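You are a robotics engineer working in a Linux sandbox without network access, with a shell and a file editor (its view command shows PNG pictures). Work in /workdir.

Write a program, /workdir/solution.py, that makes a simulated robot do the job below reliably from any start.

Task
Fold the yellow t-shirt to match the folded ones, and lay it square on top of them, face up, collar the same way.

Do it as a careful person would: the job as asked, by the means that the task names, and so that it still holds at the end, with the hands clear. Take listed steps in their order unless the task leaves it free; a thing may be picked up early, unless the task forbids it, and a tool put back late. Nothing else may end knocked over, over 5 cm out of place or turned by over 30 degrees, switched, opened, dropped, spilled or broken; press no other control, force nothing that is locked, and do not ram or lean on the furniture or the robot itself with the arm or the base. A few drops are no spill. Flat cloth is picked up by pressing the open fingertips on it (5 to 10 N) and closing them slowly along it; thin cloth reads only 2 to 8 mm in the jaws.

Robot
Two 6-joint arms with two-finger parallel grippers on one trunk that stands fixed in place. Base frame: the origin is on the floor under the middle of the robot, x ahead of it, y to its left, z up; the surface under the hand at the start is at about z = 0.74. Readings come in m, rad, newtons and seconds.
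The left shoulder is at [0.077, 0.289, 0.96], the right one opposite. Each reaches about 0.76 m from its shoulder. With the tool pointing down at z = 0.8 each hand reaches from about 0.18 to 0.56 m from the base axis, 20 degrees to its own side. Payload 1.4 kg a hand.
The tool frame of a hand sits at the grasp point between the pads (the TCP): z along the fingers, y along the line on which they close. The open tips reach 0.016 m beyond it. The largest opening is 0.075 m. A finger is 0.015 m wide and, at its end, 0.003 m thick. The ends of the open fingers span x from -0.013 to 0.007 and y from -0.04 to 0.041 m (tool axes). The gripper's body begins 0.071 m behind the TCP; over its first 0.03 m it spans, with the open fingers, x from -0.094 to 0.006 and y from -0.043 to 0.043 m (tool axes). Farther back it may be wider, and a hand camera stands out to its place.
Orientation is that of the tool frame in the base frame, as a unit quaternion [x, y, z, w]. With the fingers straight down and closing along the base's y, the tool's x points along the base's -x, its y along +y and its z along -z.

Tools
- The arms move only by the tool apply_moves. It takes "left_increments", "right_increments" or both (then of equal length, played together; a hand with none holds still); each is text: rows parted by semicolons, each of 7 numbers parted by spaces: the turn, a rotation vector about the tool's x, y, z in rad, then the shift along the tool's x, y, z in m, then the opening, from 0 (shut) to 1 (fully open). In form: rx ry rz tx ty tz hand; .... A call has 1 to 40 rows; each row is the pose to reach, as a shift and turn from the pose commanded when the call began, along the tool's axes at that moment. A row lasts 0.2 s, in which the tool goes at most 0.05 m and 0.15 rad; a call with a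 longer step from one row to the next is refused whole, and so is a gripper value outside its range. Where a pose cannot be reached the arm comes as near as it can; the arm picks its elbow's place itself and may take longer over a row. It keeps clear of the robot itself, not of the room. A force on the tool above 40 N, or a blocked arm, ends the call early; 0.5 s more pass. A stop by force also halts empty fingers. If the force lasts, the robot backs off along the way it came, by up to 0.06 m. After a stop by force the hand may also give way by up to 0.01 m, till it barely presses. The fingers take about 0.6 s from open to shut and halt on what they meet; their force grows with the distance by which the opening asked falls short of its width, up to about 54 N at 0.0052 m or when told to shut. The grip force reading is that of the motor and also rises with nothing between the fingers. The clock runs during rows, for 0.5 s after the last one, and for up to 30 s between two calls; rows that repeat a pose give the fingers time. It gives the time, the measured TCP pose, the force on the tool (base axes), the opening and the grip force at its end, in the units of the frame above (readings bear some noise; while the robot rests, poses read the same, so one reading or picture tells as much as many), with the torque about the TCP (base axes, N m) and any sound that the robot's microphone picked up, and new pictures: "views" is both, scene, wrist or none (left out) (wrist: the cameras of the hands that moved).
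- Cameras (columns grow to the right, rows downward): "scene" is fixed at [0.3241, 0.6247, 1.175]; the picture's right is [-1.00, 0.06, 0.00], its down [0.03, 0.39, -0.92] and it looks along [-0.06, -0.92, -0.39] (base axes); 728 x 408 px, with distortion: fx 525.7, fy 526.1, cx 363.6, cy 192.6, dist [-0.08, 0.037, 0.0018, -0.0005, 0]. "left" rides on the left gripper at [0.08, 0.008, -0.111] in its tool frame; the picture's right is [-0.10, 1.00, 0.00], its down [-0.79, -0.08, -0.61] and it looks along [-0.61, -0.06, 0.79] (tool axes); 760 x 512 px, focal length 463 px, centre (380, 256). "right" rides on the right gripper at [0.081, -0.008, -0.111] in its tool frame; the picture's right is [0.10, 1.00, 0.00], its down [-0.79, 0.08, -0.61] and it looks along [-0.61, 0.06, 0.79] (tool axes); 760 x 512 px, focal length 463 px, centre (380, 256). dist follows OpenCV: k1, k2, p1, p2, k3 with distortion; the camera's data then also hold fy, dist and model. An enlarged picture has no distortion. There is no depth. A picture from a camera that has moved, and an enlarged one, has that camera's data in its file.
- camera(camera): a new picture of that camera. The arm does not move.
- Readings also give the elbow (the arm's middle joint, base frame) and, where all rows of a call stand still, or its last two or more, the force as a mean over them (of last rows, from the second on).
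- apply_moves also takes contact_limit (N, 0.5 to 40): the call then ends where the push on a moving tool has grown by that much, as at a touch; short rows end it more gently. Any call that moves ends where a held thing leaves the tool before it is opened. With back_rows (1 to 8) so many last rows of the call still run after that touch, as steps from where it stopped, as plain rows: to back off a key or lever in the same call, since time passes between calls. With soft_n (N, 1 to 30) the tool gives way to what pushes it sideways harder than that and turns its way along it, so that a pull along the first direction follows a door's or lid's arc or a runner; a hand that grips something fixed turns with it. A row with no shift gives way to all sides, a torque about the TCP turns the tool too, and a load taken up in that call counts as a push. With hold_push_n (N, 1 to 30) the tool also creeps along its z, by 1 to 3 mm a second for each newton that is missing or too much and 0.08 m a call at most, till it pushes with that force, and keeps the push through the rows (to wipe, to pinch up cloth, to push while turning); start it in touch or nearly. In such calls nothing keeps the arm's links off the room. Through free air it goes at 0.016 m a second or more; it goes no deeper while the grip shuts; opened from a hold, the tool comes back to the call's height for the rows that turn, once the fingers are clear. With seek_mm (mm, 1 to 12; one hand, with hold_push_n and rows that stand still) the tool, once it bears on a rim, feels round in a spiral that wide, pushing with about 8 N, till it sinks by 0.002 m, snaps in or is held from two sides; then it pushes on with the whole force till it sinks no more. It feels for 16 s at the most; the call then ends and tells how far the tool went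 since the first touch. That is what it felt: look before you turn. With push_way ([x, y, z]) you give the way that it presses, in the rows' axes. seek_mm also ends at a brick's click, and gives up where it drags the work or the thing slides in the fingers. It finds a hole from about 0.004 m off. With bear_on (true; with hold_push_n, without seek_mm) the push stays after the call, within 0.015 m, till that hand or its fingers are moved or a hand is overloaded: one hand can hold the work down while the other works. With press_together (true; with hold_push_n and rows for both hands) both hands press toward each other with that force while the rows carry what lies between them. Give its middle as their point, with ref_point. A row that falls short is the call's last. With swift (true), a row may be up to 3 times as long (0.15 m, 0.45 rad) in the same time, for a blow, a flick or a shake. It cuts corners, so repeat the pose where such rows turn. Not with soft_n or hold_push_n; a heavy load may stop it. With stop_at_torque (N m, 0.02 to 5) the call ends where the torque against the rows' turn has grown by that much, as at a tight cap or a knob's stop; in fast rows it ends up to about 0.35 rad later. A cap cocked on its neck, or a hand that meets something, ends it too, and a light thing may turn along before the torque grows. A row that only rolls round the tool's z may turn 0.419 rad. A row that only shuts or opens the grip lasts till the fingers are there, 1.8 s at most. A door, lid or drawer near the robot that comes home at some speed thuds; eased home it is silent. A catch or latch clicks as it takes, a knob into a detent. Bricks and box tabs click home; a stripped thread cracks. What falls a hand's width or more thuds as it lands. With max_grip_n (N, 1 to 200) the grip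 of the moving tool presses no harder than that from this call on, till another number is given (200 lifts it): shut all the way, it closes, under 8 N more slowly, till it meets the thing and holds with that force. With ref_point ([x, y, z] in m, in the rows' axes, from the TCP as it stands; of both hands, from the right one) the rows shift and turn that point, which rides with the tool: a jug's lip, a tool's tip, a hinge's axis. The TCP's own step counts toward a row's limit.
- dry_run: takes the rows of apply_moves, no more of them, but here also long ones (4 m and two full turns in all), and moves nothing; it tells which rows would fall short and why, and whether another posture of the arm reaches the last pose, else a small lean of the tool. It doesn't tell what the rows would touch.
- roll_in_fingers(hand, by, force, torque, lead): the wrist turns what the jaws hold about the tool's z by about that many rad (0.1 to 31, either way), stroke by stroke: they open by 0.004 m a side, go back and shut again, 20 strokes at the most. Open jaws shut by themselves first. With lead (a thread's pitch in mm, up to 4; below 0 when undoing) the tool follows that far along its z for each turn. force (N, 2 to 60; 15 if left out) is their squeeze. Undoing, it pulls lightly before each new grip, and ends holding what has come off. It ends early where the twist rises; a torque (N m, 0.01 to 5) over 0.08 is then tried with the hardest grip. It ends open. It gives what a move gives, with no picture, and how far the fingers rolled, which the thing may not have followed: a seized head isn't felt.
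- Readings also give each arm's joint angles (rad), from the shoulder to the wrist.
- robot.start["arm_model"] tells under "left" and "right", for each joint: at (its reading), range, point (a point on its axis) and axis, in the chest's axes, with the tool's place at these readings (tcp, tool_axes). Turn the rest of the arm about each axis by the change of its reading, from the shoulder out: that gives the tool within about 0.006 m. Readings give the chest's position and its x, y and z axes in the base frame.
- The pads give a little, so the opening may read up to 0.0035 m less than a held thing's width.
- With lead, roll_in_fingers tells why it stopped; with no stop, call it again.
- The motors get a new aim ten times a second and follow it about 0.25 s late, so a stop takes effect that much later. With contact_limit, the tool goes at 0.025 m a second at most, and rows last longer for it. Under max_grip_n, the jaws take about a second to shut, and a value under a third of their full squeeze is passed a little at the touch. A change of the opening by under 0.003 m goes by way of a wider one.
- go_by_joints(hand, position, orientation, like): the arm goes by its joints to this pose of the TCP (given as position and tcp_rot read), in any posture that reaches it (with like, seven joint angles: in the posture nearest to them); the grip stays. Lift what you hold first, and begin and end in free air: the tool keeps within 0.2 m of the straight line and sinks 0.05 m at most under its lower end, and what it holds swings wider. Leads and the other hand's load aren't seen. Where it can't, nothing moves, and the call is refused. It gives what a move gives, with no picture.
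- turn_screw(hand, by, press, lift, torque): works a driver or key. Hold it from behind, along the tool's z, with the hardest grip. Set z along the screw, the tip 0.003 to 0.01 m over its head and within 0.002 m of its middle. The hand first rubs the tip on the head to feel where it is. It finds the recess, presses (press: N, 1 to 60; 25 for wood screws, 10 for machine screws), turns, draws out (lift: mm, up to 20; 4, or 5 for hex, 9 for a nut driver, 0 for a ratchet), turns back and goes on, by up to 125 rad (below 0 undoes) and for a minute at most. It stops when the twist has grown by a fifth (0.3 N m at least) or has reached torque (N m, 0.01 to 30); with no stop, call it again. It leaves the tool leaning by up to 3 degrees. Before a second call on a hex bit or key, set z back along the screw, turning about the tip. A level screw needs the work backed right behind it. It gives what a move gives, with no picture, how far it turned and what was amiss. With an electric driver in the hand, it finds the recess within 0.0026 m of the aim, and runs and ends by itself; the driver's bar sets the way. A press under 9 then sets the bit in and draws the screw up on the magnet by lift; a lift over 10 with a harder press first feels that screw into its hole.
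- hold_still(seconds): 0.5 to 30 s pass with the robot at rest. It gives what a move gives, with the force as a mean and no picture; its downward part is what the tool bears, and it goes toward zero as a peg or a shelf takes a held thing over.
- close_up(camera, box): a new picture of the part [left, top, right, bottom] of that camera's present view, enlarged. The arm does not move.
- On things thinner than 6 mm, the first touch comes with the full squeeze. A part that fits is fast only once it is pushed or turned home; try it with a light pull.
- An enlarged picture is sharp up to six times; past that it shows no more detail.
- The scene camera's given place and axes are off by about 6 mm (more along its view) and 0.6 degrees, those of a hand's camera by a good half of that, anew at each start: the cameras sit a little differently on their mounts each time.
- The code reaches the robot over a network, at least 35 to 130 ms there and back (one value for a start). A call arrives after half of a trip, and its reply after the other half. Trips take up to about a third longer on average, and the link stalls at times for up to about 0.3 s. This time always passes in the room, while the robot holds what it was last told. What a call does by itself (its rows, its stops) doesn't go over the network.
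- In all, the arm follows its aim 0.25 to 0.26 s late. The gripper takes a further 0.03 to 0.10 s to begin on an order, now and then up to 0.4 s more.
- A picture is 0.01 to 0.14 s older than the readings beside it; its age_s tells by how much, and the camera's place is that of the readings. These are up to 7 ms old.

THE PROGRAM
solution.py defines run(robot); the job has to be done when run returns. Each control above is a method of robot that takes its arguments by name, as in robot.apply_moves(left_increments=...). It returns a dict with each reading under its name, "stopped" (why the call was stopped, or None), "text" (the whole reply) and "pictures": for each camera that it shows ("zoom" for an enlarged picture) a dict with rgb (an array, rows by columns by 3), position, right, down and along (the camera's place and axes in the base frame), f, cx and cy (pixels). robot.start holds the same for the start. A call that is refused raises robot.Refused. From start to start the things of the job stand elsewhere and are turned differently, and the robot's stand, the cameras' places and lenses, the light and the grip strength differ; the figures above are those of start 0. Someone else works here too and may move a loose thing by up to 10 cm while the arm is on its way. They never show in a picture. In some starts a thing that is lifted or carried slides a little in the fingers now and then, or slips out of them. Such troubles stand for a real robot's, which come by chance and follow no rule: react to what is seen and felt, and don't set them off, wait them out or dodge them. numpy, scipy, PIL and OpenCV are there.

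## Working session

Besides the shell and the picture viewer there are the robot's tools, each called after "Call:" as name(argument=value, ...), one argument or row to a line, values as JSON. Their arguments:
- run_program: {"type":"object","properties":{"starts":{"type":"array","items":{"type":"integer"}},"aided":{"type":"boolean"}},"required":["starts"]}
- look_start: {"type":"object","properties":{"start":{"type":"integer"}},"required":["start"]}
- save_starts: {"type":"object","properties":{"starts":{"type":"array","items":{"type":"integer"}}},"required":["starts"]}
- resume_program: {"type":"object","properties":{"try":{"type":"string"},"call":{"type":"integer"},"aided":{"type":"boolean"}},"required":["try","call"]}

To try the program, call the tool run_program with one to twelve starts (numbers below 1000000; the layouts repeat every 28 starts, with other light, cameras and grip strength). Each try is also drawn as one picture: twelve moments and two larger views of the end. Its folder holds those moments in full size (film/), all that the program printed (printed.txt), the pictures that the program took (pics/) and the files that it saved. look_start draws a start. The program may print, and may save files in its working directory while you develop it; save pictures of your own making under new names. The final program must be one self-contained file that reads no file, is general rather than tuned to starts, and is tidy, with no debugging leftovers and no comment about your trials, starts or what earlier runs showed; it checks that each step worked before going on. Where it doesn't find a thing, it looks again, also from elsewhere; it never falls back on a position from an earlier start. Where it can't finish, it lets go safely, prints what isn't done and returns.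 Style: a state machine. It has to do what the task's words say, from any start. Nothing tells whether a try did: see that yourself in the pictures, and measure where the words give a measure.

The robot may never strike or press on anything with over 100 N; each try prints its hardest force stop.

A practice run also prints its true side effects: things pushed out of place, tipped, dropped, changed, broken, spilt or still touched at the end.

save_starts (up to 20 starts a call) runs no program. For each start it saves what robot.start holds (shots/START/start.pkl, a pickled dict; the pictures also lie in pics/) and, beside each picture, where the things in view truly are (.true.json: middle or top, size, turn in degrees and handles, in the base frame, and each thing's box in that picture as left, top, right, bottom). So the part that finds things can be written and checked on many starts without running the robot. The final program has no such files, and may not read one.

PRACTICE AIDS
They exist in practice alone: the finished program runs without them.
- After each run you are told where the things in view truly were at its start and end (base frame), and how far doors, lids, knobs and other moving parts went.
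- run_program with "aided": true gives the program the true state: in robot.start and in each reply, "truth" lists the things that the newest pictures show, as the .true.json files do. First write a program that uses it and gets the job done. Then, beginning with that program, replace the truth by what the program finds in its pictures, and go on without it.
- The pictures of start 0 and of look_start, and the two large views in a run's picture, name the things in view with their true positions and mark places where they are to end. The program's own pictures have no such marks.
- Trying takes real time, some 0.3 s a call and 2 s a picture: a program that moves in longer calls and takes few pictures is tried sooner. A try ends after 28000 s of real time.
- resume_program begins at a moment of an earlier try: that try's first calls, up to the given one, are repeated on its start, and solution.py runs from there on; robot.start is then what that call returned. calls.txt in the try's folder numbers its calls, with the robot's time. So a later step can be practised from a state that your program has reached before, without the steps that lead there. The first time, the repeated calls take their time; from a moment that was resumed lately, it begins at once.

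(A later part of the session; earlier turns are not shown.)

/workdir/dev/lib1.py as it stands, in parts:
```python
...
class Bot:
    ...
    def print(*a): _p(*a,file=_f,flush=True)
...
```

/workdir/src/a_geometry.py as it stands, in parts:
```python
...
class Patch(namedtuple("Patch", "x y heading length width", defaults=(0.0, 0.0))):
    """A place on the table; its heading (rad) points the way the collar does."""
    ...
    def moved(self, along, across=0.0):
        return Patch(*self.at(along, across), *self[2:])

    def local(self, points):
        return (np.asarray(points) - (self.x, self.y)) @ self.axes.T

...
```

```bash
cd /workdir && cat src/c_vision.py; cat dev/hooks.py; cat dev/build.sh; ls dev
```

```text
# ---------------------------------------------------------------- vision

HIDDEN, BARE, YELLOW, TEAL = range(4)
NAMES = {YELLOW: "shirt", TEAL: "stack"}
CELL = 0.002
GRID = Patch(0.47, 0.1, 0.0, 0.78, 1.2).grid(CELL)
# Spread of an arm's errors: six joint offsets, then its camera's shift and turn.
ERROR_SPREAD = np.array([0.015, 0.025, 0.035, 0.045, 0.04, 0.04] + [0.003] * 3 + [0.007] * 3)


def grow(mask, size):
    return cv2.dilate(mask.astype(np.uint8), np.ones((size, size), np.uint8)) > 0


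def shrink(mask, size):
    return ~grow(~mask, size)


def sort_colours(rgb):
    """Label each pixel; the grey gripper at the picture's foot serves as the white balance."""
    tints = -np.diff(np.log(cv2.GaussianBlur(rgb.astype(np.float32), (3, 3), 0) + 2))
    gripper = (np.abs(tints - 0.045) < 0.2).all(-1) & (rgb.max(-1) < 140)
    gripper[:-100] = False
    if gripper.any():
        tints -= np.median(tints[gripper], axis=0)
    red, green = np.moveaxis(tints, -1, 0)
    labels = np.full(red.shape, BARE, np.uint8)
    for label, mask in ((YELLOW, (green - red > 0.3) & (np.abs(red) < 0.28) & (green > 0.33)),
                        (TEAL, red < -0.22)):
        labels[shrink(grow(grow(shrink(mask, 3), 3), 9), 9)] = label
    grey = (np.abs(red) < 0.105 + 0.13 * green) & (np.abs(green - 0.15) < 0.31)
    labels[grow(shrink(grey, 5), 13)] = HIDDEN
    return labels


class View:
    """One picture of a hand's camera, with the posture that it was taken in."""

    def __init__(self, arm, readings, picture):
        self.arm, self.joints = arm, arm.joints(readings)
        self.rgb, self.labels = picture["rgb"], sort_colours(picture["rgb"])
        self.focal, self.centre = picture["f"], np.array([picture["cx"], picture["cy"]]) - 0.5
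        point, axes = tool(arm.side, self.joints)
        self.place = axes.T @ (np.array(picture["position"]) - point)
        self.axes = axes.T @ np.array([picture["right"], picture["down"], picture["along"]]).T

    def camera(self, errors):
        """The camera's true place and axes, given the arm's errors."""
        point, axes = tool(self.arm.side, self.joints + errors[..., :6])
        place = point + (axes @ (self.place + errors[..., 6:9])[..., None])[..., 0]
        return place, axes @ Rotation.from_rotvec(errors[..., 9:]).as_matrix() @ self.axes

    def edge_rays(self, colour, count=120):
        """Rays through the border between this colour and the bare table."""
        border = (self.labels == colour) & grow(self.labels == BARE, 3)
        pixels = np.argwhere(border)[:, ::-1]
        pixels = pixels[np.random.default_rng(0).permutation(len(pixels))[:count]]
        return np.column_stack([(pixels - self.centre) / self.focal, np.ones(len(pixels))])

    def sample(self, image, points, height):
        """The image's values at points of a level plane; zero where the sight is glancing."""
        place, axes = self.camera(self.arm.errors)
        seen = (points - place[:2]) @ axes[:2] + (height - place[2]) * axes[2]
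        pixels = seen[..., :2] / np.maximum(seen[..., 2:], 1e-3) * self.focal + self.centre
        pixels[np.linalg.norm(points - place[:2], axis=-1) > 1.3 * (place[2] - height)] = -5
        pixels = np.clip(pixels, -5, 5000).astype(np.float32)
        return cv2.remap(image, pixels[..., 0], pixels[..., 1], cv2.INTER_NEAREST, borderValue=0)

    def markings(self, patch, height):
        """The dark lines on the yellow cloth in the patch, from above, a pixel to the mm."""
        shade = np.log(cv2.GaussianBlur(self.rgb[..., :2].sum(-1, np.float32), (0, 0), 0.8) + 4)
        lines = cv2.morphologyEx(shade, cv2.MORPH_BLACKHAT, np.ones((7, 7), np.uint8))
        lines = np.minimum(lines, 0.12) * shrink(self.labels == YELLOW, 7)
        plan = self.sample(lines, patch.grid(0.001), height)
        return cv2.GaussianBlur(plan, (0, 0), 1.8) - cv2.GaussianBlur(plan, (0, 0), 7)


def chest_print(views, shirt):
    """The print and the collar's edge, from the view that shows them best."""
    chest = Patch(*shirt.at(0.305), shirt.heading, 0.11, 0.11)

    def merit(view):
        shown = view.sample(view.labels, chest.grid(CELL), TABLE) == YELLOW
        distance = np.linalg.norm(view.camera(view.arm.errors)[0][:2] - chest.at(0))
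        return shown.mean() - 0.3 * distance

    return max(views, key=merit).markings(chest, TABLE + 0.004)


def likeness(pattern, views, patch, height):
    """How well the pattern shows on the patch, upright and undistorted: 1 at best."""
    squares = [Patch(*patch.at(0), patch.heading + twist, 0.22, 0.22)
               for twist in np.radians(range(-15, 16, 5))]
    return max(cv2.matchTemplate(view.markings(square, height), pattern, cv2.TM_CCOEFF_NORMED).max()
               for view in views for square in squares)


class Footprint:
    """What several views agree on as the ground plan of a coloured thing."""

    def __init__(self, views, colour, height, heading=0.0):
        self.views, self.colour, self.height = views, colour, height
        found, self.free = self.overlay(views)
        contours = cv2.findContours(found.astype(np.uint8), cv2.RETR_EXTERNAL,
                                    cv2.CHAIN_APPROX_NONE)[0]
        contour = max(contours, key=cv2.contourArea, default=None)
        if contour is None or cv2.contourArea(contour) * CELL ** 2 < 0.001:
            raise Unseen(f"the {NAMES[colour]} is not in view")
        self.mask = cv2.fillPoly(np.zeros(found.shape, np.uint8), [contour], 1) > 0
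        rows, columns = contour[:, 0, ::-1].T
        real = grow(self.free, 5)[rows, columns]
        self.edge, self.whole = GRID[rows, columns][real], real.mean() > 0.85
        middle = Patch(*GRID[self.mask].mean(0), heading)
        self.patch = Patch(*middle[:3], *middle.local(GRID[self.mask]).std(0) * 12 ** 0.5)
        if self.whole:
            self.patch = self.fit(self.patch)[0]

    def overlay(self, views):
        """The cells where the thing is seen, and those where it is seen not to be."""
        plans = np.array([view.sample(view.labels, GRID, self.height) for view in views])
        free = ~np.isin(plans, (self.colour, YELLOW, HIDDEN)).all(0)
        return grow(shrink((plans == self.colour).any(0) & ~free, 3), 3), free

    def fit(self, guess, outline=None):
        """Lay the outline, else a rectangle of any size, on the edge; the patch and its misfit."""
        def gaps(numbers):
            patch = Patch(*numbers, *guess[len(numbers):])
            return outline_distance(patch.local(self.edge),
                                    patch.outline() if outline is None else outline)

        if len(self.edge) < 20:
            raise Unseen(f"the edge of the {NAMES[self.colour]} is not in view")
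        numbers = np.array(guess if outline is None else guess[:3])
        for scale in (0.02, 0.004):
            best = least_squares(gaps, numbers, loss="soft_l1", f_scale=scale, x_scale=0.01)
            numbers = best.x
        return Patch(*numbers, *guess[len(numbers):]), best.cost

    def as_shirt(self):
        """The middle of the flat shirt's hem, with the way that its collar points."""
        guesses = [Patch(*self.patch.at(0), heading).moved(-0.24) for heading in (-0.7, 0, 0.7)]
        return min((self.fit(guess, SHIRT) for guess in guesses), key=lambda fit: fit[1])[0]

    def overhang(self):
        """The area that sticks out of the rectangle."""
        return (self.patch.beyond(GRID[self.mask]).max(-1) > 0.012).sum() * CELL ** 2

    def middle_at(self, along):
        """How far across the patch the thing's middle lies at this place along it."""
        points = self.patch.local(GRID[self.mask])
        return points[np.abs(points[:, 0] - along) < 0.06, 1].mean()

    def has_moved(self, views):
        """Whether later views show the thing elsewhere."""
        found, free = self.overlay(views)
        changed = (free & shrink(self.mask, 17)) | (found & self.free & ~grow(self.mask, 17))
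        return changed.sum() * CELL ** 2 > 0.0015


def calibrate(arms, views, shirt):
    """Fit both arms' errors and the flat shirt's place to its outline in all views."""
    sights = [(view, view.edge_rays(YELLOW)) for view in views]
    sights = [(view, rays) for view, rays in sights if len(rays) > 20]
    slots = {"left": slice(3, 15), "right": slice(15, 27)}

    def misses(trials):
        """Pixels by which the outline misses the edges of each view."""
        result = []
        for view, rays in sights:
            place, axes = view.camera(trials[:, slots[view.arm.name]])
            ways = rays @ axes.transpose(0, 2, 1)
            depth = (TABLE + 0.003 - place[:, 2:]) / np.minimum(ways[..., 2], -0.1)
            points = place[:, None, :2] + ways[..., :2] * depth[..., None] - trials[:, None, :2]
            points = points @ turn(2, trials[:, 2])[:, :2, :2]
            result.append(outline_distance(points, SHIRT) / depth * view.focal)
        return np.concatenate(result, axis=1)

    def residuals(trials, scale):
        miss = misses(trials) / scale
        softened = np.sign(miss) * np.sqrt(np.log1p(miss ** 2))
        return np.concatenate([0.3 * softened, trials[:, 3:] / np.tile(ERROR_SPREAD, 2)], axis=1)

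    if {view.arm.name for view, _ in sights} != set(arms):
        raise Mishap("a hand's camera does not see the shirt")
    numbers = np.concatenate([shirt[:3], np.zeros(24)])
    for scale in (40, 12, 4):
        numbers = minimise(lambda trials: residuals(trials, scale), numbers, x_scale=0.01,
                           ftol=1e-4, max_nfev=25).x
    if np.percentile(np.abs(misses(numbers[None])), 80) > 8:
        raise Mishap("the shirt's outline does not fit")
    for name, arm in arms.items():
        arm.errors = numbers[slots[name]]
    return Patch(*numbers[:3])




# ======== dev hooks
import os, re, pickle, time, traceback
np.set_printoptions(precision=3, suppress=True, linewidth=200)
_m = re.search(r'start(\d+)', os.getcwd()); START = int(_m.group(1)) if _m else 0
_out = open('out.txt', 'w')
def _fmt(a):
    if isinstance(a, Patch): return 'Patch(%.3f %.3f %.1fdeg L%.3f W%.3f)' % (a.x, a.y, np.degrees(a.heading), a.length, a.width)
    if isinstance(a, (float, np.floating)): return '%.4f' % a
    return str(a)
def note(*a):
    s = ' '.join(_fmt(x) for x in a); _out.write('## ' + s + '\n'); _out.flush()
_REC = []
class _Proxy:
    def __init__(s, r): s._r = r; s.start = r.start; s.Refused = r.Refused; s.n = 0; s.keep(r.start, 'start')
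    def keep(s, L, tag):
        d = {k: v for k, v in L.items() if k != 'pictures'}
        d['pictures'] = {c: {k: (cv2.imencode('.png', v)[1] if k == 'rgb' else v) for k, v in p.items()} for c, p in (L.get('pictures') or {}).items()}
        pickle.dump(d, open('r%03d.pkl' % s.n, 'wb'))
        T = L.get('truth')
        if T:
            for t in (T['things'] if isinstance(T, dict) else T):
                if 'orange' not in t['name']: _out.write('   truth %s\n' % {k: v for k, v in t.items() if k in ('centre', 'corners', 'top_z', 'yaw')})
    def __getattr__(s, k):
        f = getattr(s._r, k)
        if k == 'dry_run':
            def d(**kw):
                L = f(**kw)
                if 'fall short' in L['text']: _out.write('   DRY ' + L['text'][:300] + '\n')
                return L
            return d
        def g(**kw):
            t0 = time.time(); L = f(**kw); s.n += 1
            who = [x.name for x in traceback.extract_stack()[:-1] if x.name not in ('play', 'call', 'run', '_run', 'attempt', '<listcomp>', 'logged', 'pinch', 'take')][-2:]
            _out.write('[%d %s] t=%.1f real=%.0f %s\n' % (s.n, '/'.join(who), L.get('t', -1), time.time() - t0, L.get('stopped') or ''))
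            for l in L['text'].split('\n'):
                if not l.startswith(('t:', 'left_', 'right_', 'chest', 'left joints', 'right joints')) and k == 'apply_moves': _out.write('   TEXT ' + l[:250] + '\n')
            if k == 'apply_moves' and _H and who[-1] != 'travel':
                for h in SIDES:
                    if h + '_increments' in kw:
                        a = _H[0].arms[h]; p = a.pose(a.joints(L))
                        _out.write('   %s tip %s ang %s F %s w %.4f gf %.0f\n' % (h[0], p[:3], np.degrees(p[3:]).round(0), np.array(L[h + '_force']).round(1), L[h + '_gripper_width'], L[h + '_grasp_force']))
            s.keep(L, k); _out.flush()
            return L
        return g
_H = []
_hinit = Hands.__init__
def _hi(s, r): _hinit(s, r); _H.append(s)
Hands.__init__ = _hi
_cal = calibrate
def calibrate(arms, views, shirt):
    r = _cal(arms, views, shirt); pickle.dump({n: a.errors for n, a in arms.items()}, open('errors.pkl', 'wb'))
    note('shirt', r, *[np.r_[np.degrees(a.errors[:6]), a.errors[6:9] * 1000].round(1) for a in arms.values()]); return r
_vinit = View.__init__
def _vi(s, arm, readings, picture): _vinit(s, arm, readings, picture); s.n = getattr(_H[0].robot, 'n', 0)
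View.__init__ = _vi
_measure = Job.measure
def logged(s, colour, height, patch, poses):
    f = _measure(s, colour, height, patch, poses); p = f.patch
    kind = 'stack' if colour == TEAL else 'final' if height > STACK_TOP else 'measure'
    if kind == 'final': S = s.stack.patch; p = Patch(*S.local(p.at(0)), p.heading - S.heading, p.length, p.width)
    note(kind, p, 'over %.1f' % (f.overhang() * 1e4), 'calls', sorted({v.n for v in f.views})); return f
Job.measure = logged
_moved = Footprint.has_moved
def _mv(s, views):
    found, free = s.overlay(views); r = _moved(s, views)
    note('moved?', NAMES[s.colour], r, '%.1f %.1f' % ((free & shrink(s.mask, 17)).sum() * 0.04, (found & s.free & ~grow(s.mask, 17)).sum() * 0.04)); return r
Footprint.has_moved = _mv
_like = likeness
def likeness(*a): r = _like(*a); note('likeness', float(r)); return r
_print = print
def print(*a): note('PRINT', *a); _print(*a)
_run = run
def run(robot):
    variant(START)
    try: _run(_Proxy(robot))
    except Exception: _out.write(traceback.format_exc()); print('EXC', traceback.format_exc()[-300:])
    _out.flush()
def variant(s): pass
#!/bin/bash
# build.sh [variants.py] : dev build ; build.sh final : clean build
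cd /workdir
if [ "$1" = final ]; then cat src/[a-z]_*.py > solution.py; else cat src/[a-z]_*.py dev/hooks.py $1 > solution.py; fi
python3 -m py_compile solution.py && wc -l solution.py
ab.py
build.sh
cal.py
cal16.pkl
clr.py
col.npy
col.py
col2.py
e1.py
e2.py
e3.py
e4.py
fake.py
fake2.py
fake3.py
feas.py
feas.txt
fitcol.py
fitcol2.py
fitcol3.py
geo.py
hooks.py
kin.py
lib0.py
lib1.py
m.png
m2.png
m3.png
mont.py
obs.py
ov.py
ov0.png
ov1.png
ov2.png
ov2.py
ov3.png
ov4.png
ov5.png
q1.py
q10.py
q11.py
q12.py
q13.py
q14.py
q15.py
q16.py
q17.py
q18.py
q19.py
q2.py
q20.py
q21.py
q3.py
q4.py
q5.py
q6.py
q7.py
q8.py
q9.py
side.png
side.py
sim.py
t1.py
t2.py
t3.py
t4.py
t5.py
t6.py
truth.pkl
tv.py
v1.py
v14.py
v15.py
v16.py
v17.py
v18.py
v2.py
v21.py
v22.py
v23.py
```

```bash
cd /workdir && cat > dev/q22.py <<'EOF'
import glob,re,numpy as np,sys
exec(open('/workdir/src/a_geometry.py').read())
rows=[]
for d in sorted(sum((glob.glob('/workdir/runs/%s_*'%r) for r in sys.argv[1:]),[])):
    t=open(d+'/out.txt').read(); s=int(d.split('start')[1])
    m=re.search(r'## measure Patch\((\S+) (\S+) (\S+)deg L(\S+) W(\S+)\) over (\S+)',t)
    if not m: continue
    t=t[:m.start()]
    S=re.findall(r'## shirt Patch\((\S+) (\S+) (\S+)deg',t)[-1]; sh=Patch(float(S[0]),float(S[1]),np.radians(float(S[2])))
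    seq=[]
    for k,body in re.findall(r'\[\d+ fold_sides/(\w+)\][^\n]*\n((?:   [^\n]*\n)*)',t):
        H={h:(np.r_[sh.local(np.array(p.split(),float)[:2])*1000,(float(p.split()[2])-.74)*1000],np.array(a.split(),float),np.array(F.split(),float),float(w)*1000) for h,p,a,F,w,g in re.findall(r'   (\w) tip \[([^\]]*)\] ang \[([^\]]*)\] F \[([^\]]*)\] w (\S+) gf (\S+)',body)}
        if len(H)==2: seq.append((k,H))
    cl=[H for k,H in seq if k=='close'][-1]; ca=[H for k,H in seq if k=='carry']
    strip=Patch(float(m[1]),float(m[2]),np.radians(float(m[3])))
    f=lambda H,h:'%3.0f %3.0f %3.0f'%tuple(H[h][0])
    rows.append((s%28,'%s lay%2d W%3.0f L%3.0f dh%4.1f | hem %.3f %6.3f %5.1f | w %.1f %.1f | pinch %s / %s | top %s / %s | end %s / %s | yaw l %3.0f %3.0f %3.0f r %3.0f %3.0f %3.0f'%(d[14:17],s%28,float(m[5])*1000,float(m[4])*1000,float(m[3])-float(S[2]),sh.x,sh.y,float(S[2]),cl['l'][3],cl['r'][3],f(cl,'l'),f(cl,'r'),f(ca[0],'l'),f(ca[0],'r'),f(ca[-1],'l'),f(ca[-1],'r'),*(cl['l'][1]-[float(S[2]),0,0]),*(cl['r'][1]-[float(S[2]),0,0]))))
print('\n'.join(r[1] for r in sorted(rows)))
EOF
python dev/q22.py 020 021 022 024 025
```

```text
Traceback (most recent call last):
  File "/workdir/dev/q22.py", line 14, in <module>
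    cl=[H for k,H in seq if k=='close'][-1]; ca=[H for k,H in seq if k=='carry']
       ~~~~~~~~~~~~~~~~~~~~~~~~~~~~~~~~^^^^
IndexError: list index out of range
```

```bash
cd /workdir && sed -i "s/if k=='close'\]\[-1\]/if k in ('close','pinch')][-1]/" dev/q22.py && grep -o '^\[[0-9]* fold_sides/[a-z_]*' runs/020_start2204/out.txt | head; python dev/q22.py 021 022 024 025 || true
```

```text
[9 fold_sides/travel
[10 fold_sides/press_and_close
[11 fold_sides/press_and_close
[12 fold_sides/press_and_close
[13 fold_sides/press_and_close
[14 fold_sides/carry
[15 fold_sides/let_goTraceback (most recent call last):
  File "/workdir/dev/q22.py", line 14, in <module>
    cl=[H for k,H in seq if k in ('close','pinch')][-1]; ca=[H for k,H in seq if k=='carry']
       ~~~~~~~~~~~~~~~~~~~~~~~~~~~~~~~~~~~~~~~~~~~~^^^^
IndexError: list index out of range
```

```bash
cd /workdir && sed -i "s/('close','pinch')/('close','pinch','press_and_close')/" dev/q22.py && python dev/q22.py 020 021 022 024 025
```

```text
021 lay 0 W155 L424 dh-0.3 | hem 0.224 -0.026   2.1 | w 3.0 3.2 | pinch 382  73   2 /  26  72  -1 | top 374 136  12 /  25 131  17 | end 374 136  12 /  25 131  17 | yaw l  -1  31   0 r  -1 -12   0
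025 lay 0 W164 L425 dh-2.4 | hem 0.221 -0.023   2.5 | w 3.0 3.2 | pinch 378  72  -3 /  23  71   1 | top 378 114 306 /  29 158 299 | end 378 123  17 /  25 125  30 | yaw l  -0  29   1 r  -0 -14  -0
021 lay 1 W158 L417 dh-1.4 | hem 0.186  0.017   4.3 | w 3.0 3.1 | pinch 380  70  -7 /  50  75   0 | top 372  85   3 /  47  85  15 | end 372  85   3 /  47  85  15 | yaw l   1  25   0 r  -0 -13  -0
025 lay 1 W150 L412 dh-1.8 | hem 0.186  0.015   4.3 | w 2.8 3.1 | pinch 380  71  -6 /  50  77   3 | top 377  65 308 /  46 109 300 | end 373  83   2 /  52  88  26 | yaw l   4  26   0 r   2 -14   0
021 lay 2 W160 L421 dh-2.5 | hem 0.190 -0.008   6.2 | w 3.2 3.3 | pinch 382  72   1 /  42  72  -2 | top 373 104   7 /  47 101  15 | end 373 104   7 /  47 101  15 | yaw l   5  29   0 r   2 -18   0
021 lay 3 W159 L425 dh 0.2 | hem 0.198 -0.020   5.8 | w 2.5 2.9 | pinch 376  71  -5 /  31  70   2 | top 371 118   3 /  44 116  13 | end 371 118   3 /  44 116  13 | yaw l   2  27   0 r   2 -18  -0
025 lay 3 W156 L424 dh 0.4 | hem 0.198 -0.020   5.8 | w 2.5 3.2 | pinch 380  71  -1 /  30  70   2 | top 382  96 311 /  36 142 298 | end 376 110   4 /  44 115  29 | yaw l   2  28   0 r   1 -19  -0
021 lay 4 W160 L422 dh-0.7 | hem 0.224 -0.139   4.5 | w 2.3 2.7 | pinch 380  69  -2 /  29  72  -3 | top 379 220  20 /  27 214  18 | end 379 220  20 /  27 214  18 | yaw l  -2  40   1 r  -0 -13  -0
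025 lay 4 W159 L422 dh-0.5 | hem 0.221 -0.140   4.2 | w 2.3 3.0 | pinch 379  69  -2 /  26  70  -2 | top 375 194 310 /  26 245 300 | end 382 220  10 /  29 208  28 | yaw l  -2  40   0 r  -0 -13  -0
021 lay 5 W166 L424 dh-1.8 | hem 0.195 -0.058   8.2 | w 3.7 3.2 | pinch 379  69  -2 /  41  72  -1 | top 370 149   3 /  44 145  15 | end 370 149   3 /  44 145  15 | yaw l  -0  28   0 r  -0 -15   0
025 lay 5 W155 L423 dh-2.0 | hem 0.195 -0.060   7.9 | w 2.6 5.0 | pinch 381  67   2 /  38  71   1 | top 378 129 309 /  40 174 296 | end 380 138   7 /  47 145  31 | yaw l   0  29  -0 r   0 -17   0
021 lay 6 W166 L423 dh 1.4 | hem 0.207 -0.026   8.4 | w 3.3 3.1 | pinch 382  73   0 /  26  73   5 | top 376 116   8 /  35 112  16 | end 376 116   8 /  35 112  16 | yaw l   3  30   0 r   1 -18   1
025 lay 6 W154 L426 dh-1.5 | hem 0.211 -0.027   8.5 | w 4.7 3.2 | pinch 382  70  -1 /  22  73   3 | top 375  88 309 /  27 138 302 | end 378 117  11 /  32 110  23 | yaw l   0  29  -0 r  -0 -18   0
021 lay 7 W168 L426 dh-0.8 | hem 0.214 -0.013   6.6 | w 2.8 3.0 | pinch 379  73  -5 /  27  72  -2 | top 378 108  11 /  26 104  19 | end 378 108  11 /  26 104  19 | yaw l   0  28   0 r  -1 -14   0
022 lay 7 W165 L427 dh 0.5 | hem 0.216 -0.012   6.8 | w 2.7 3.2 | pinch 381  72   0 /  28  74   2 | top 373 103   7 /  25 101  17 | end 373 103   7 /  25 101  17 | yaw l   0  28   0 r   0 -14   1
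024 lay 7 W159 L426 dh-1.3 | hem 0.214 -0.013   6.7 | w 3.1 2.8 | pinch 379  69  -3 /  27  72   3 | top 376  86 309 /  27 130 302 | end 373 109   2 /  27 100  27 | yaw l   0  28   0 r   0 -14   0
021 lay 8 W164 L425 dh-0.2 | hem 0.202  0.020   2.3 | w 2.6 3.5 | pinch 379  70  -1 /  29  76   4 | top 375  87   6 /  35  92  14 | end 375  87   6 /  35  92  14 | yaw l   1  27   0 r  -0 -16   0
025 lay 8 W154 L426 dh-1.5 | hem 0.204  0.023   2.2 | w 2.9 3.1 | pinch 382  71  -1 /  28  77   7 | top 379  67 307 /  26 111 303 | end 378  85   8 /  37  86  22 | yaw l   1  28   1 r  -0 -17   1
021 lay 9 W181 L424 dh-2.0 | hem 0.216  0.008  -2.6 | w 3.1 3.1 | pinch 387  67   1 /  22  69  -2 | top 372 122  17 /  27 118  17 | end 372 122  17 /  27 118  17 | yaw l  -5  34   1 r  -9 -12  -1
022 lay 9 W172 L419 dh-0.3 | hem 0.217  0.014  -2.5 | w 3.0 2.9 | pinch 385  69   3 /  23  72   5 | top 373 117  19 /  27 109  18 | end 373 117  19 /  27 109  18 | yaw l  -4  33   1 r  -8 -14   0
024 lay 9 W170 L424 dh-2.7 | hem 0.214  0.009  -2.6 | w 2.9 2.6 | pinch 387  69   1 /  22  69  -2 | top 379 107 307 /  30 139 309 | end 379 111  24 /  22 111  20 | yaw l  -5  34   0 r  -9 -12  -1
025 lay 9 W173 L425 dh-2.5 | hem 0.215  0.011  -2.6 | w 2.8 2.9 | pinch 389  69   2 /  22  69  -1 | top 377  97 304 /  30 141 302 | end 382 112  27 /  23 112  27 | yaw l  -6  34   1 r  -9 -12  -1
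020 lay10 W157 L424 dh-0.1 | hem 0.222  0.000   6.9 | w 2.4 3.3 | pinch 380  70  -2 /  25  71   0 | top 373  96   8 /  24  87  18 | end 373  96   8 /  24  87  18 | yaw l   0  28   0 r   0 -15  -0
020 lay10 W160 L423 dh-0.2 | hem 0.221  0.001   7.0 | w 3.0 3.1 | pinch 378  70  -1 /  30  73   2 | top 372  95  11 /  25  88  18 | end 372  95  11 /  25  88  18 | yaw l   0  28   0 r   0 -14   1
024 lay10 W153 L430 dh 1.7 | hem 0.223  0.000   6.7 | w 2.8 3.3 | pinch 382  68   1 /  26  70   1 | top 373  72 310 /  28 118 298 | end 382  99   9 /  27  85  30 | yaw l  -1  29   0 r   0 -15  -0
025 lay10 W154 L425 dh-0.6 | hem 0.222  0.001   6.7 | w 2.9 3.3 | pinch 381  67   2 /  25  71  -2 | top 374  65 312 /  29 116 300 | end 382  94  14 /  24  87  28 | yaw l   0  29  -0 r   0 -14  -0
020 lay11 W155 L414 dh-1.8 | hem 0.175 -0.085   3.2 | w 2.7 3.1 | pinch 383  70  -3 /  54  72  -1 | top 370 194   5 /  60 191  14 | end 370 194   5 /  60 191  14 | yaw l  14  25   0 r  -5 -15  -0
020 lay12 W154 L420 dh-0.2 | hem 0.189 -0.044   3.4 | w 3.0 3.8 | pinch 387  66   0 /  36  70   1 | top 371 155   6 /  48 151  15 | end 371 155   6 /  48 151  15 | yaw l   9  27  -0 r  -0 -18  -0
024 lay12 W165 L415 dh-0.7 | hem 0.187 -0.042   3.7 | w 3.1 3.2 | pinch 384  66  -5 /  41  74  -1 | top 380 137 309 /  43 170 309 | end 374 139   3 /  47 138  18 | yaw l   8  26  -0 r   0 -16   0
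020 lay13 W164 L422 dh-0.5 | hem 0.248 -0.051   6.0 | w 2.5 2.2 | pinch 381  67  -1 /  27  69  -4 | top 375 146   6 /  26 143  19 | end 375 146   6 /  26 143  19 | yaw l  -1  31   0 r  -1  -9  -0
025 lay13 W157 L427 dh-0.5 | hem 0.250 -0.049   5.9 | w 2.9 2.9 | pinch 381  67  -3 /  27  70  -4 | top 376 122 309 /  26 167 296 | end 379 139   2 /  31 143  30 | yaw l  -1  31   0 r  -1  -9  -0
020 lay14 W168 L421 dh-1.2 | hem 0.238 -0.151   3.3 | w 2.9 3.0 | pinch 385  69   7 /  29  72  -3 | top 379 220  25 /  23 214  18 | end 379 220  25 /  23 214  18 | yaw l  -7  46   0 r  -1  -5   0
022 lay14 W185 L424 dh-0.4 | hem 0.243 -0.151   3.6 | w 3.0 3.1 | pinch 382  67   3 /  29  73  -3 | top 377 223  21 /  25 214  17 | end 377 223  21 /  25 214  17 | yaw l  -8  47   0 r  -2  -4   0
024 lay14 W158 L424 dh 1.4 | hem 0.236 -0.154   2.7 | w 3.0 3.3 | pinch 384  67   4 /  29  72  -2 | top 372 202 308 /  27 244 308 | end 387 218  25 /  27 206  20 | yaw l  -9  46   0 r  -2  -5  -0
020 lay15 W150 L423 dh-1.9 | hem 0.178  0.017   4.1 | w 2.7 2.7 | pinch 387  70   2 /  59  78   0 | top 372  84   6 /  56  82  17 | end 372  84   6 /  56  82  17 | yaw l   6  25  -0 r   4 -15   1
020 lay15 W156 L419 dh-1.8 | hem 0.176  0.016   4.4 | w 2.9 3.0 | pinch 385  72  -3 /  60  77  -1 | top 371  87   6 /  60  89  16 | end 371  87   6 /  60  89  16 | yaw l   7  25   0 r   5 -15   0
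022 lay15 W173 L420 dh-0.7 | hem 0.178  0.016   4.4 | w 3.0 2.6 | pinch 385  71   0 /  59  78   3 | top 370  80   4 /  63  91  16 | end 370  80   4 /  63  91  16 | yaw l   9  25  -0 r   7 -16   1
024 lay15 W155 L426 dh-3.9 | hem 0.176  0.018   4.5 | w 3.0 3.0 | pinch 384  69  -1 /  61  76  -1 | top 377  72 308 /  59 107 296 | end 375  75   5 /  58  84  32 | yaw l   6  24   0 r   4 -15   0
021 lay16 W148 L419 dh 0.0 | hem 0.221  0.021   3.2 | w 2.8 3.2 | pinch 383  72   2 /  26  72   1 | top 374  83   7 /  25  82  18 | end 374  83   7 /  25  82  18 | yaw l  -1  32   0 r  -1 -13  -0
024 lay16 W156 L426 dh-1.5 | hem 0.221  0.021   3.3 | w 3.0 3.2 | pinch 381  69   1 /  27  74  -2 | top 376  68 309 /  30 106 297 | end 376  81   5 /  26  80  29 | yaw l  -1  32   1 r  -1 -13  -0
022 lay17 W156 L425 dh-1.3 | hem 0.199  0.012   0.9 | w 3.6 4.8 | pinch 374  71  -7 /  31  75   1 | top 372 104   3 /  33 101  16 | end 372 104   3 /  33 101  16 | yaw l   0  27   0 r   0 -14   0
022 lay18 W159 L418 dh-0.5 | hem 0.238 -0.030   0.3 | w 2.7 3.0 | pinch 386  68  -1 /  27  72  -2 | top 368 149   7 /  25 143  16 | end 368 149   7 /  25 143  16 | yaw l  -3  36  -0 r  -3  -3   0
025 lay18 W158 L424 dh-1.9 | hem 0.239 -0.029   0.4 | w 3.2 3.0 | pinch 378  69  -5 /  29  73   2 | top 380 129 314 /  30 173 305 | end 370 135   2 /  21 134  24 | yaw l  -2  33   1 r  -2  -3   0
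022 lay19 W155 L423 dh-1.5 | hem 0.243 -0.077   6.6 | w 2.9 3.6 | pinch 382  67   1 /  25  71  -1 | top 373 172   6 /  23 163  16 | end 373 172   6 /  23 163  16 | yaw l  -1  32   0 r  -1 -13  -0
020 lay20 W170 L423 dh-2.3 | hem 0.211 -0.040   2.7 | w 4.8 3.1 | pinch 381  71   3 /  26  72  -5 | top 373 151  16 /  27 143  16 | end 373 151  16 /  27 143  16 | yaw l   0  29   0 r   0 -14   0
021 lay20 W173 L422 dh-1.4 | hem 0.212 -0.038   3.3 | w 3.1 3.7 | pinch 379  73   1 /  24  73  -2 | top 372 147  14 /  25 138  16 | end 372 147  14 /  25 138  16 | yaw l  -0  28   0 r  -0 -16   0
022 lay20 W179 L425 dh-2.1 | hem 0.212 -0.038   2.7 | w 3.5 2.6 | pinch 382  70   2 /  23  71  -4 | top 375 147  20 /  25 143  15 | end 375 147  20 /  25 143  15 | yaw l   0  30   0 r   0 -15   0
024 lay20 W163 L426 dh 0.2 | hem 0.215 -0.039   3.2 | w 3.1 3.3 | pinch 383  71   4 /  27  73  -5 | top 377 128 309 /  29 166 294 | end 380 147  20 /  29 143  34 | yaw l  -0  29   0 r  -0 -14   0
022 lay21 W160 L425 dh-1.9 | hem 0.189 -0.004  -1.9 | w 2.8 3.9 | pinch 384  69  -1 /  34  72  -2 | top 371 133   9 /  37 127  18 | end 371 133   9 /  37 127  18 | yaw l  -1  29   1 r  -1 -16  -0
024 lay21 W165 L428 dh-3.0 | hem 0.189 -0.005  -2.0 | w 4.3 3.3 | pinch 381  71  -1 /  34  71  -4 | top 379 121 305 /  37 152 312 | end 378 120  23 /  30 121  18 | yaw l  -1  29   1 r  -2 -16  -1
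022 lay22 W143 L416 dh-2.8 | hem 0.184 -0.010   0.7 | w 2.8 3.6 | pinch 388  66  -2 /  42  71   0 | top 373 122   5 /  48 127  14 | end 373 122   5 /  48 127  14 | yaw l  -1  26   0 r  -2 -17  -0
024 lay22 W151 L415 dh-2.3 | hem 0.180 -0.010   0.5 | w 3.0 3.3 | pinch 388  67  -2 /  43  68   0 | top 381 117 310 /  47 150 309 | end 371 119   5 /  52 120  16 | yaw l   0  25   0 r  -2 -16  -1
022 lay23 W157 L423 dh-1.5 | hem 0.227  0.010   3.7 | w 3.0 3.2 | pinch 384  70   3 /  26  70   0 | top 381  94  17 /  25  93  17 | end 381  94  17 /  25  93  17 | yaw l  -2  33   0 r  -2 -11  -0
020 lay24 W161 L425 dh 0.2 | hem 0.248 -0.083   0.8 | w 3.1 5.5 | pinch 381  68  -2 /  25  70  -1 | top 374 199  13 /  29 193  16 | end 374 199  13 /  29 193  16 | yaw l  -9  40   1 r  -5  -6  -0
022 lay25 W175 L425 dh 0.6 | hem 0.263 -0.124   3.9 | w 2.9 3.3 | pinch 378  66  -1 /  26  71   0 | top 379 220  25 /  26 214  15 | end 379 220  25 /  26 214  15 | yaw l -12  44   1 r  -5 -10  -0
024 lay25 W158 L425 dh-0.8 | hem 0.259 -0.123   3.6 | w 3.2 3.0 | pinch 381  68  -1 /  27  70  -3 | top 379 204 314 /  28 244 302 | end 379 217  22 /  28 209  25 | yaw l -14  42   1 r  -7 -10  -0
020 lay26 W146 L423 dh-1.0 | hem 0.181 -0.021   4.2 | w 3.0 3.1 | pinch 387  65  -4 /  55  75   5 | top 372 116   5 /  56 126  16 | end 372 116   5 /  56 126  16 | yaw l   9  22  -0 r   6 -14  -0
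024 lay26 W152 L428 dh-0.7 | hem 0.180 -0.021   4.4 | w 3.1 3.1 | pinch 382  69  -6 /  60  82   3 | top 379 110 307 /  54 145 298 | end 374 114   6 /  55 124  30 | yaw l   9  21   0 r   6 -12   1
020 lay27 W160 L425 dh-0.5 | hem 0.295 -0.095   2.9 | w 2.8 3.7 | pinch 382  68   3 /  31  73   2 | top 382 199  24 /  24 200  17 | end 382 199  24 /  24 200  17 | yaw l -20  47   0 r -13  -9   0
025 lay27 W155 L424 dh-0.6 | hem 0.294 -0.099   2.8 | w 2.8 3.2 | pinch 383  67   1 /  27  72  -5 | top 375 176 316 /  28 230 305 | end 384 200  24 /  26 203  28 | yaw l -23  47   1 r -14 -10  -0
```

```bash
cd /workdir && cat dev/q21.py; cat dev/v22.py; cat dev/v23.py; ls dev/v*.py
```

```text
import sys,glob,re,numpy as np
exec(open('/workdir/src/a_geometry.py').read()); A=[]
for d in sorted(glob.glob('/workdir/runs/%s_*'%sys.argv[1])):
    t=open(d+'/out.txt').read(); z=[]
    for k,body in re.findall(r'\[\d+ (\w+/\w+)\][^\n]*\n((?:   [^\n]*\n)*)',t):
        m=re.search(r"truth (\{'centre[^\n]*top_z[^\n]*)",body); s=re.search(r"truth (\{'centre[^\n]*yaw[^\n]*)",body)
        if s: S=eval(s[1])
        if m: T=eval(m[1])
        if m and k in('lay_on_stack/let_go','flatten/travel'): z.append(round((T['top_z']-STACK_TOP)*1000))
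    P=Patch(*S['centre'][:2],np.radians(S['yaw']+90)); C=P.local(np.array(T['corners'])[:,:2])*1000; c=P.local(T['centre'][:2])*1000
    C=C[np.lexsort((C[:,1],C[:,0]>0))]; A.append(np.r_[c,C.mean(0),C.ravel()])
    print(d[-4:],z[::2],'middle',c.round(),'corners',C.round().astype(int).tolist())
print(np.mean(A,0).round(),np.std(A,0).round())
_fs = Job.fold_sides
_G = dict(SIDE_GRIPS)
def fold_sides(self):
    SIDE_GRIPS.update(_G)
    if START >= 2324 and self.visits[self.fold_sides] == 1:
        SIDE_GRIPS.update({n: (a, t, l - 0.034) for n, (a, t, l) in _G.items()})
    return _fs(self)
Job.fold_sides = fold_sides
def fold_sides(self):
    hands, crease, stack = self.hands, self.crease, self.stack.patch
    def line(across, height, skew=0):
        return {name: hand_at(crease.at(max(along, NEAREST_PINCH - crease.x), across + skew * lead), TABLE + height, crease.heading, tilt)
                for name, (along, tilt, lead) in SIDE_GRIPS.items()}
    goal = min(0.12, stack.at(0, -stack.width / 2 - 0.04)[1])
    end = np.clip(goal - crease.at(0.22)[1], 0.007, 0.15)
    held = self.take(line(0, 0), SIDE_OPENING, 0.005)
    self.resume, self.expected = self.inspect, crease.moved(0.22, end - SIDE_CREASE)
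    path = hands.planner.path(held, [line(0, 0.16), line(end, 0.35, 1), line(end - 0.18, 0.17, 1)], CARRY, 0.03)
    hands.play(list(SIDES), [(p, 0) for p in [held] + path + path[-1:]], views="wrist")
    note('pause', hands.robot.n, crease, float(end), *[(hands.pose(n) - hands.arms[n].pose(hands.arms[n].aim))[:3] * 1000 for n in SIDES], *[np.degrees(l).round(1) for l in hands.lags().values()])
    path = hands.planner.path(hands.aims(), [line(end - 0.08, 0.09), line(end - 0.02, 0.03), line(end, 0.012)], CARRY, 0.03)
    hands.play(list(SIDES), [(p, 0) for p in path])
    hands.let_go(list(SIDES), SIDE_OPENING)
    return self.inspect
Job.fold_sides = fold_sides
def lay_on_stack(self): return None
Job.lay_on_stack = lay_on_stack
dev/v1.py
dev/v14.py
dev/v15.py
dev/v16.py
dev/v17.py
dev/v18.py
dev/v2.py
dev/v21.py
dev/v22.py
dev/v23.py
```

```bash
cd /workdir && cat > dev/q23.py <<'EOF'
import glob,re,numpy as np,sys
exec(open('/workdir/src/a_geometry.py').read())
for d in sorted(glob.glob('/workdir/runs/023_*')):
    t=open(d+'/out.txt').read(); s=int(d.split('start')[1])
    m=re.search(r'## measure Patch\((\S+) (\S+) (\S+)deg L(\S+) W(\S+)\) over (\S+)',t)
    p=re.search(r'## pause (\d+) Patch\((\S+) (\S+) (\S+)deg L\S+ W\S+\) (\S+) (.*)',t)
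    cr=Patch(float(p[2]),float(p[3]),np.radians(float(p[4]))).moved(0,float(p[5]))
    print('lay',s%28,'W',m[5],'end',p[5],p[6][:90])
    for k,body in re.findall(r'\[(\d+) [^\n]*\n((?:   [^\n]*\n)*)',t):
        if int(p[1])<=int(k)<=int(p[1])+2:
            T=eval(re.search(r"truth (\{'centre[^\n]*top_z[^\n]*)",body)[1]); C=np.array(T['corners'])
            H=[np.r_[cr.local(np.array(x.split(),float)[:2]),float(x.split()[2])-.74]*1000 for x in re.findall(r'tip \[([^\]]*)\]',body)]
            C=np.c_[cr.local(C[:,:2]),C[:,2]-.74]*1000; C=C[np.lexsort((C[:,1],C[:,0]>200))]
            print('    ',k,'hands',np.round(H).astype(int).tolist(),'mid',np.round(np.r_[cr.local(T['centre'][:2]),T['centre'][2]-.74]*1000).astype(int),C.round().astype(int).tolist())
EOF
python dev/q23.py
```

```text
lay 7 W 0.158 end 0.0384 [-7.614  4.757 -1.48 ] [-1.864  3.812  4.952] [ 0.2  0.3  0.2 -2.4  0.8  0.8] [-0.3  0.4  
     14 hands [[373, -159, 169], [24, -124, 175]] mid [ 221 -131   78] [[-7, -126, 142], [-2, -49, 2], [420, -162, 44], [342, -25, 4]]
     15 hands [[380, -4, 26], [24, -7, 16]] mid [228 -72  11] [[-6, -126, 13], [-2, 0, 9], [437, -127, 2], [419, 5, 20]]
     16 hands [[380, -2, 89], [24, -6, 87]] mid [228 -70   8] [[-6, -127, 13], [4, 17, 12], [438, -130, 2], [423, 5, 7]]
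lay 9 W 0.158 end 0.0521 [-4.319  2.554 16.683] [-3.039  3.333 -5.062] [ 0.2  2.3 -0.9 -0.9  0.8  1.1] [-0.6 -1.4  
     14 hands [[376, -163, 187], [22, -125, 165]] mid [ 212 -127   80] [[-13, -136, 13], [-11, -72, 2], [425, -141, 69], [335, -13, 5]]
     15 hands [[376, -2, 21], [27, -7, 15]] mid [213 -67   9] [[-14, -145, 9], [-13, 0, 8], [401, -141, 3], [404, 21, 2]]
     16 hands [[381, -1, 89], [25, -3, 90]] mid [215 -64   8] [[-14, -136, 2], [-10, 20, 10], [404, -139, 10], [415, 14, 2]]
lay 10 W 0.163 end 0.0236 [-8.09   6.067 -0.222] [0.051 4.043 6.059] [ 0.2  0.6  0.  -2.6  0.5  0.9] [-0.   0.8  0.3
     14 hands [[373, -158, 170], [25, -123, 176]] mid [ 228 -130   84] [[-1, -127, 168], [7, -52, 2], [442, -167, 63], [355, -23, 4]]
     15 hands [[375, 2, 11], [25, -7, 17]] mid [233 -70   9] [[1, -139, 8], [2, -2, 12], [425, -146, 6], [441, 1, 2]]
     16 hands [[381, 1, 86], [30, -1, 90]] mid [234 -68   7] [[2, -137, 10], [7, 17, 12], [425, -149, 8], [423, 22, 8]]
lay 12 W 0.160 end 0.0791 [-9.366  4.871  1.611] [-0.421  0.819 -2.246] [ 0.1  1.3 -1.3 -1.7  0.9  0.9] [-0.6 -0.7  
     15 hands [[371, -160, 172], [42, -127, 168]] mid [ 221 -129   77] [[5, -153, 18], [0, -92, 5], [422, -147, 168], [339, -19, 6]]
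     16 hands [[375, 1, 11], [45, -3, 16]] mid [227 -66  10] [[3, -148, 8], [8, 1, 8], [423, -122, 10], [412, 24, 14]]
     17 hands [[383, -2, 89], [48, 2, 94]] mid [228 -65   8] [[2, -144, 7], [12, 27, 9], [424, -132, 10], [420, 18, 8]]
lay 14 W 0.160 end 0.1500 [-5.049  0.501 11.645] [-0.461  3.284 -5.078] [ 0.   0.2  2.7 -3.4  1.   1.1] [-0.2 -1.6  
     14 hands [[376, -165, 182], [26, -125, 165]] mid [ 226 -121   79] [[4, -139, 134], [1, -59, 2], [426, -158, 147], [336, 0, 1]]
     15 hands [[378, 1, 23], [27, -8, 17]] mid [230 -55   9] [[1, -143, 6], [1, -4, 17], [426, -125, 10], [406, 46, 10]]
     16 hands [[382, -1, 86], [26, 0, 89]] mid [231 -53   7] [[2, -142, 7], [3, 11, 12], [426, -127, 8], [409, 46, 4]]
lay 15 W 0.147 end 0.0156 [-8.139  5.09  -3.143] [-2.434  2.618 -4.565] [ 0.2  0.5 -0.8 -1.7  0.8  0.7] [-0.2 -1.3  
     14 hands [[372, -159, 167], [52, -125, 165]] mid [ 223 -126   73] [[-4, -145, 162], [18, -44, 3], [426, -146, 55], [355, -13, 2]]
     15 hands [[373, -3, 7], [57, -3, 16]] mid [228 -69   9] [[9, -142, 13], [1, 13, 7], [422, -130, 21], [429, -2, 5]]
     16 hands [[380, -1, 90], [59, 2, 94]] mid [229 -69   9] [[11, -139, 13], [1, 17, 13], [421, -140, 19], [436, -12, 4]]
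lay 16 W 0.158 end 0.0164 [-6.384  2.342  7.934] [0.457 5.354 3.133] [ 0.1  1.7 -1.1 -1.1  1.   1. ] [-0.2 -0.5  1.4
     14 hands [[374, -163, 178], [26, -123, 173]] mid [ 224 -133   86] [[2, -142, 161], [0, -68, 8], [435, -166, 180], [346, -19, 5]]
     15 hands [[374, -3, 15], [23, -7, 18]] mid [225 -72   8] [[-5, -148, 2], [-7, -8, 3], [415, -154, 6], [435, -6, 11]]
     16 hands [[381, -2, 85], [27, -2, 87]] mid [228 -68   8] [[-3, -139, 2], [5, 15, 21], [414, -156, 5], [427, 10, 13]]
lay 20 W 0.168 end 0.0775 [-4.145  0.041 13.159] [ 1.749 -0.268 -6.509] [ 0.   0.9  1.3 -2.   0.9  0.7] [-0.2 -1.7  
     14 hands [[376, -165, 183], [27, -129, 163]] mid [ 228 -132   82] [[-3, -133, 153], [6, -63, 2], [440, -145, 72], [351, -28, 5]]
     15 hands [[379, -2, 25], [27, -9, 16]] mid [230 -67   9] [[-2, -145, 9], [1, -2, 8], [418, -141, 10], [410, 39, 13]]
     16 hands [[383, -2, 88], [26, -3, 87]] mid [232 -64   7] [[0, -135, 14], [4, 14, 8], [418, -143, 10], [418, 37, 4]]
lay 21 W 0.163 end 0.0624 [-8.876  4.542 -0.683] [-2.569  1.85  -5.338] [ 0.1  1.2 -1.7 -1.3  0.9  0.7] [-0.3 -1.5  
     14 hands [[372, -160, 169], [31, -126, 165]] mid [ 223 -128   79] [[5, -148, 151], [3, -53, 2], [421, -163, 135], [335, -15, 2]]
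     15 hands [[377, 1, 19], [36, -2, 17]] mid [229 -60  10] [[-1, -129, 11], [3, 6, 14], [412, -138, 5], [410, 33, 6]]
     16 hands [[381, 0, 89], [36, -2, 87]] mid [231 -58   8] [[1, -125, 13], [4, 25, 10], [412, -140, 4], [418, 30, 1]]
lay 22 W 0.148 end 0.0578 [-6.943  2.288  1.965] [-3.486  3.321 -2.962] [ 0.   1.3 -1.6 -0.6  0.8  0.7] [-0.3 -1.5  
     14 hands [[373, -163, 172], [41, -125, 167]] mid [ 231 -130   76] [[14, -149, 138], [7, -54, 10], [444, -155, 64], [343, -7, 3]]
     15 hands [[372, -4, 7], [49, -1, 15]] mid [234 -72   9] [[4, -126, 10], [17, 9, 10], [429, -139, 12], [434, -10, 10]]
     16 hands [[384, -3, 88], [49, 6, 97]] mid [236 -73   8] [[5, -125, 11], [15, 16, 13], [427, -151, 10], [444, -18, 6]]
lay 25 W 0.162 end 0.1500 [-8.694  2.807 -0.372] [ 1.496  0.085 -6.495] [-0.   1.  -0.8 -2.   0.6  0.9] [ 0.1 -1.5  
     14 hands [[371, -162, 170], [26, -129, 163]] mid [ 221 -137   75] [[-13, -126, 99], [3, -54, 2], [435, -174, 56], [344, -20, 4]]
     15 hands [[381, -7, 27], [28, -7, 16]] mid [229 -75  10] [[-2, -147, 11], [-1, -3, 9], [421, -150, 4], [434, -11, 2]]
     16 hands [[380, -2, 85], [27, 1, 89]] mid [228 -74   8] [[-2, -144, 12], [1, 14, 7], [421, -149, 5], [436, -13, 4]]
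lay 26 W 0.150 end 0.0522 [-8.882  7.114  1.141] [-3.     3.784 -4.122] [ 0.2  2.  -2.7 -0.9  0.5  0.7] [-0.3 -1.7  
     15 hands [[372, -157, 171], [43, -125, 166]] mid [ 216 -136   76] [[-12, -125, 129], [7, -45, 2], [426, -164, 72], [356, -48, 4]]
     16 hands [[373, 0, 6], [50, -3, 16]] mid [222 -78  10] [[-9, -137, 9], [5, 10, 9], [409, -140, 5], [419, -4, 11]]
     17 hands [[378, -1, 86], [50, 3, 96]] mid [223 -77   9] [[-8, -134, 12], [5, 19, 12], [409, -148, 6], [428, -14, 3]]
```

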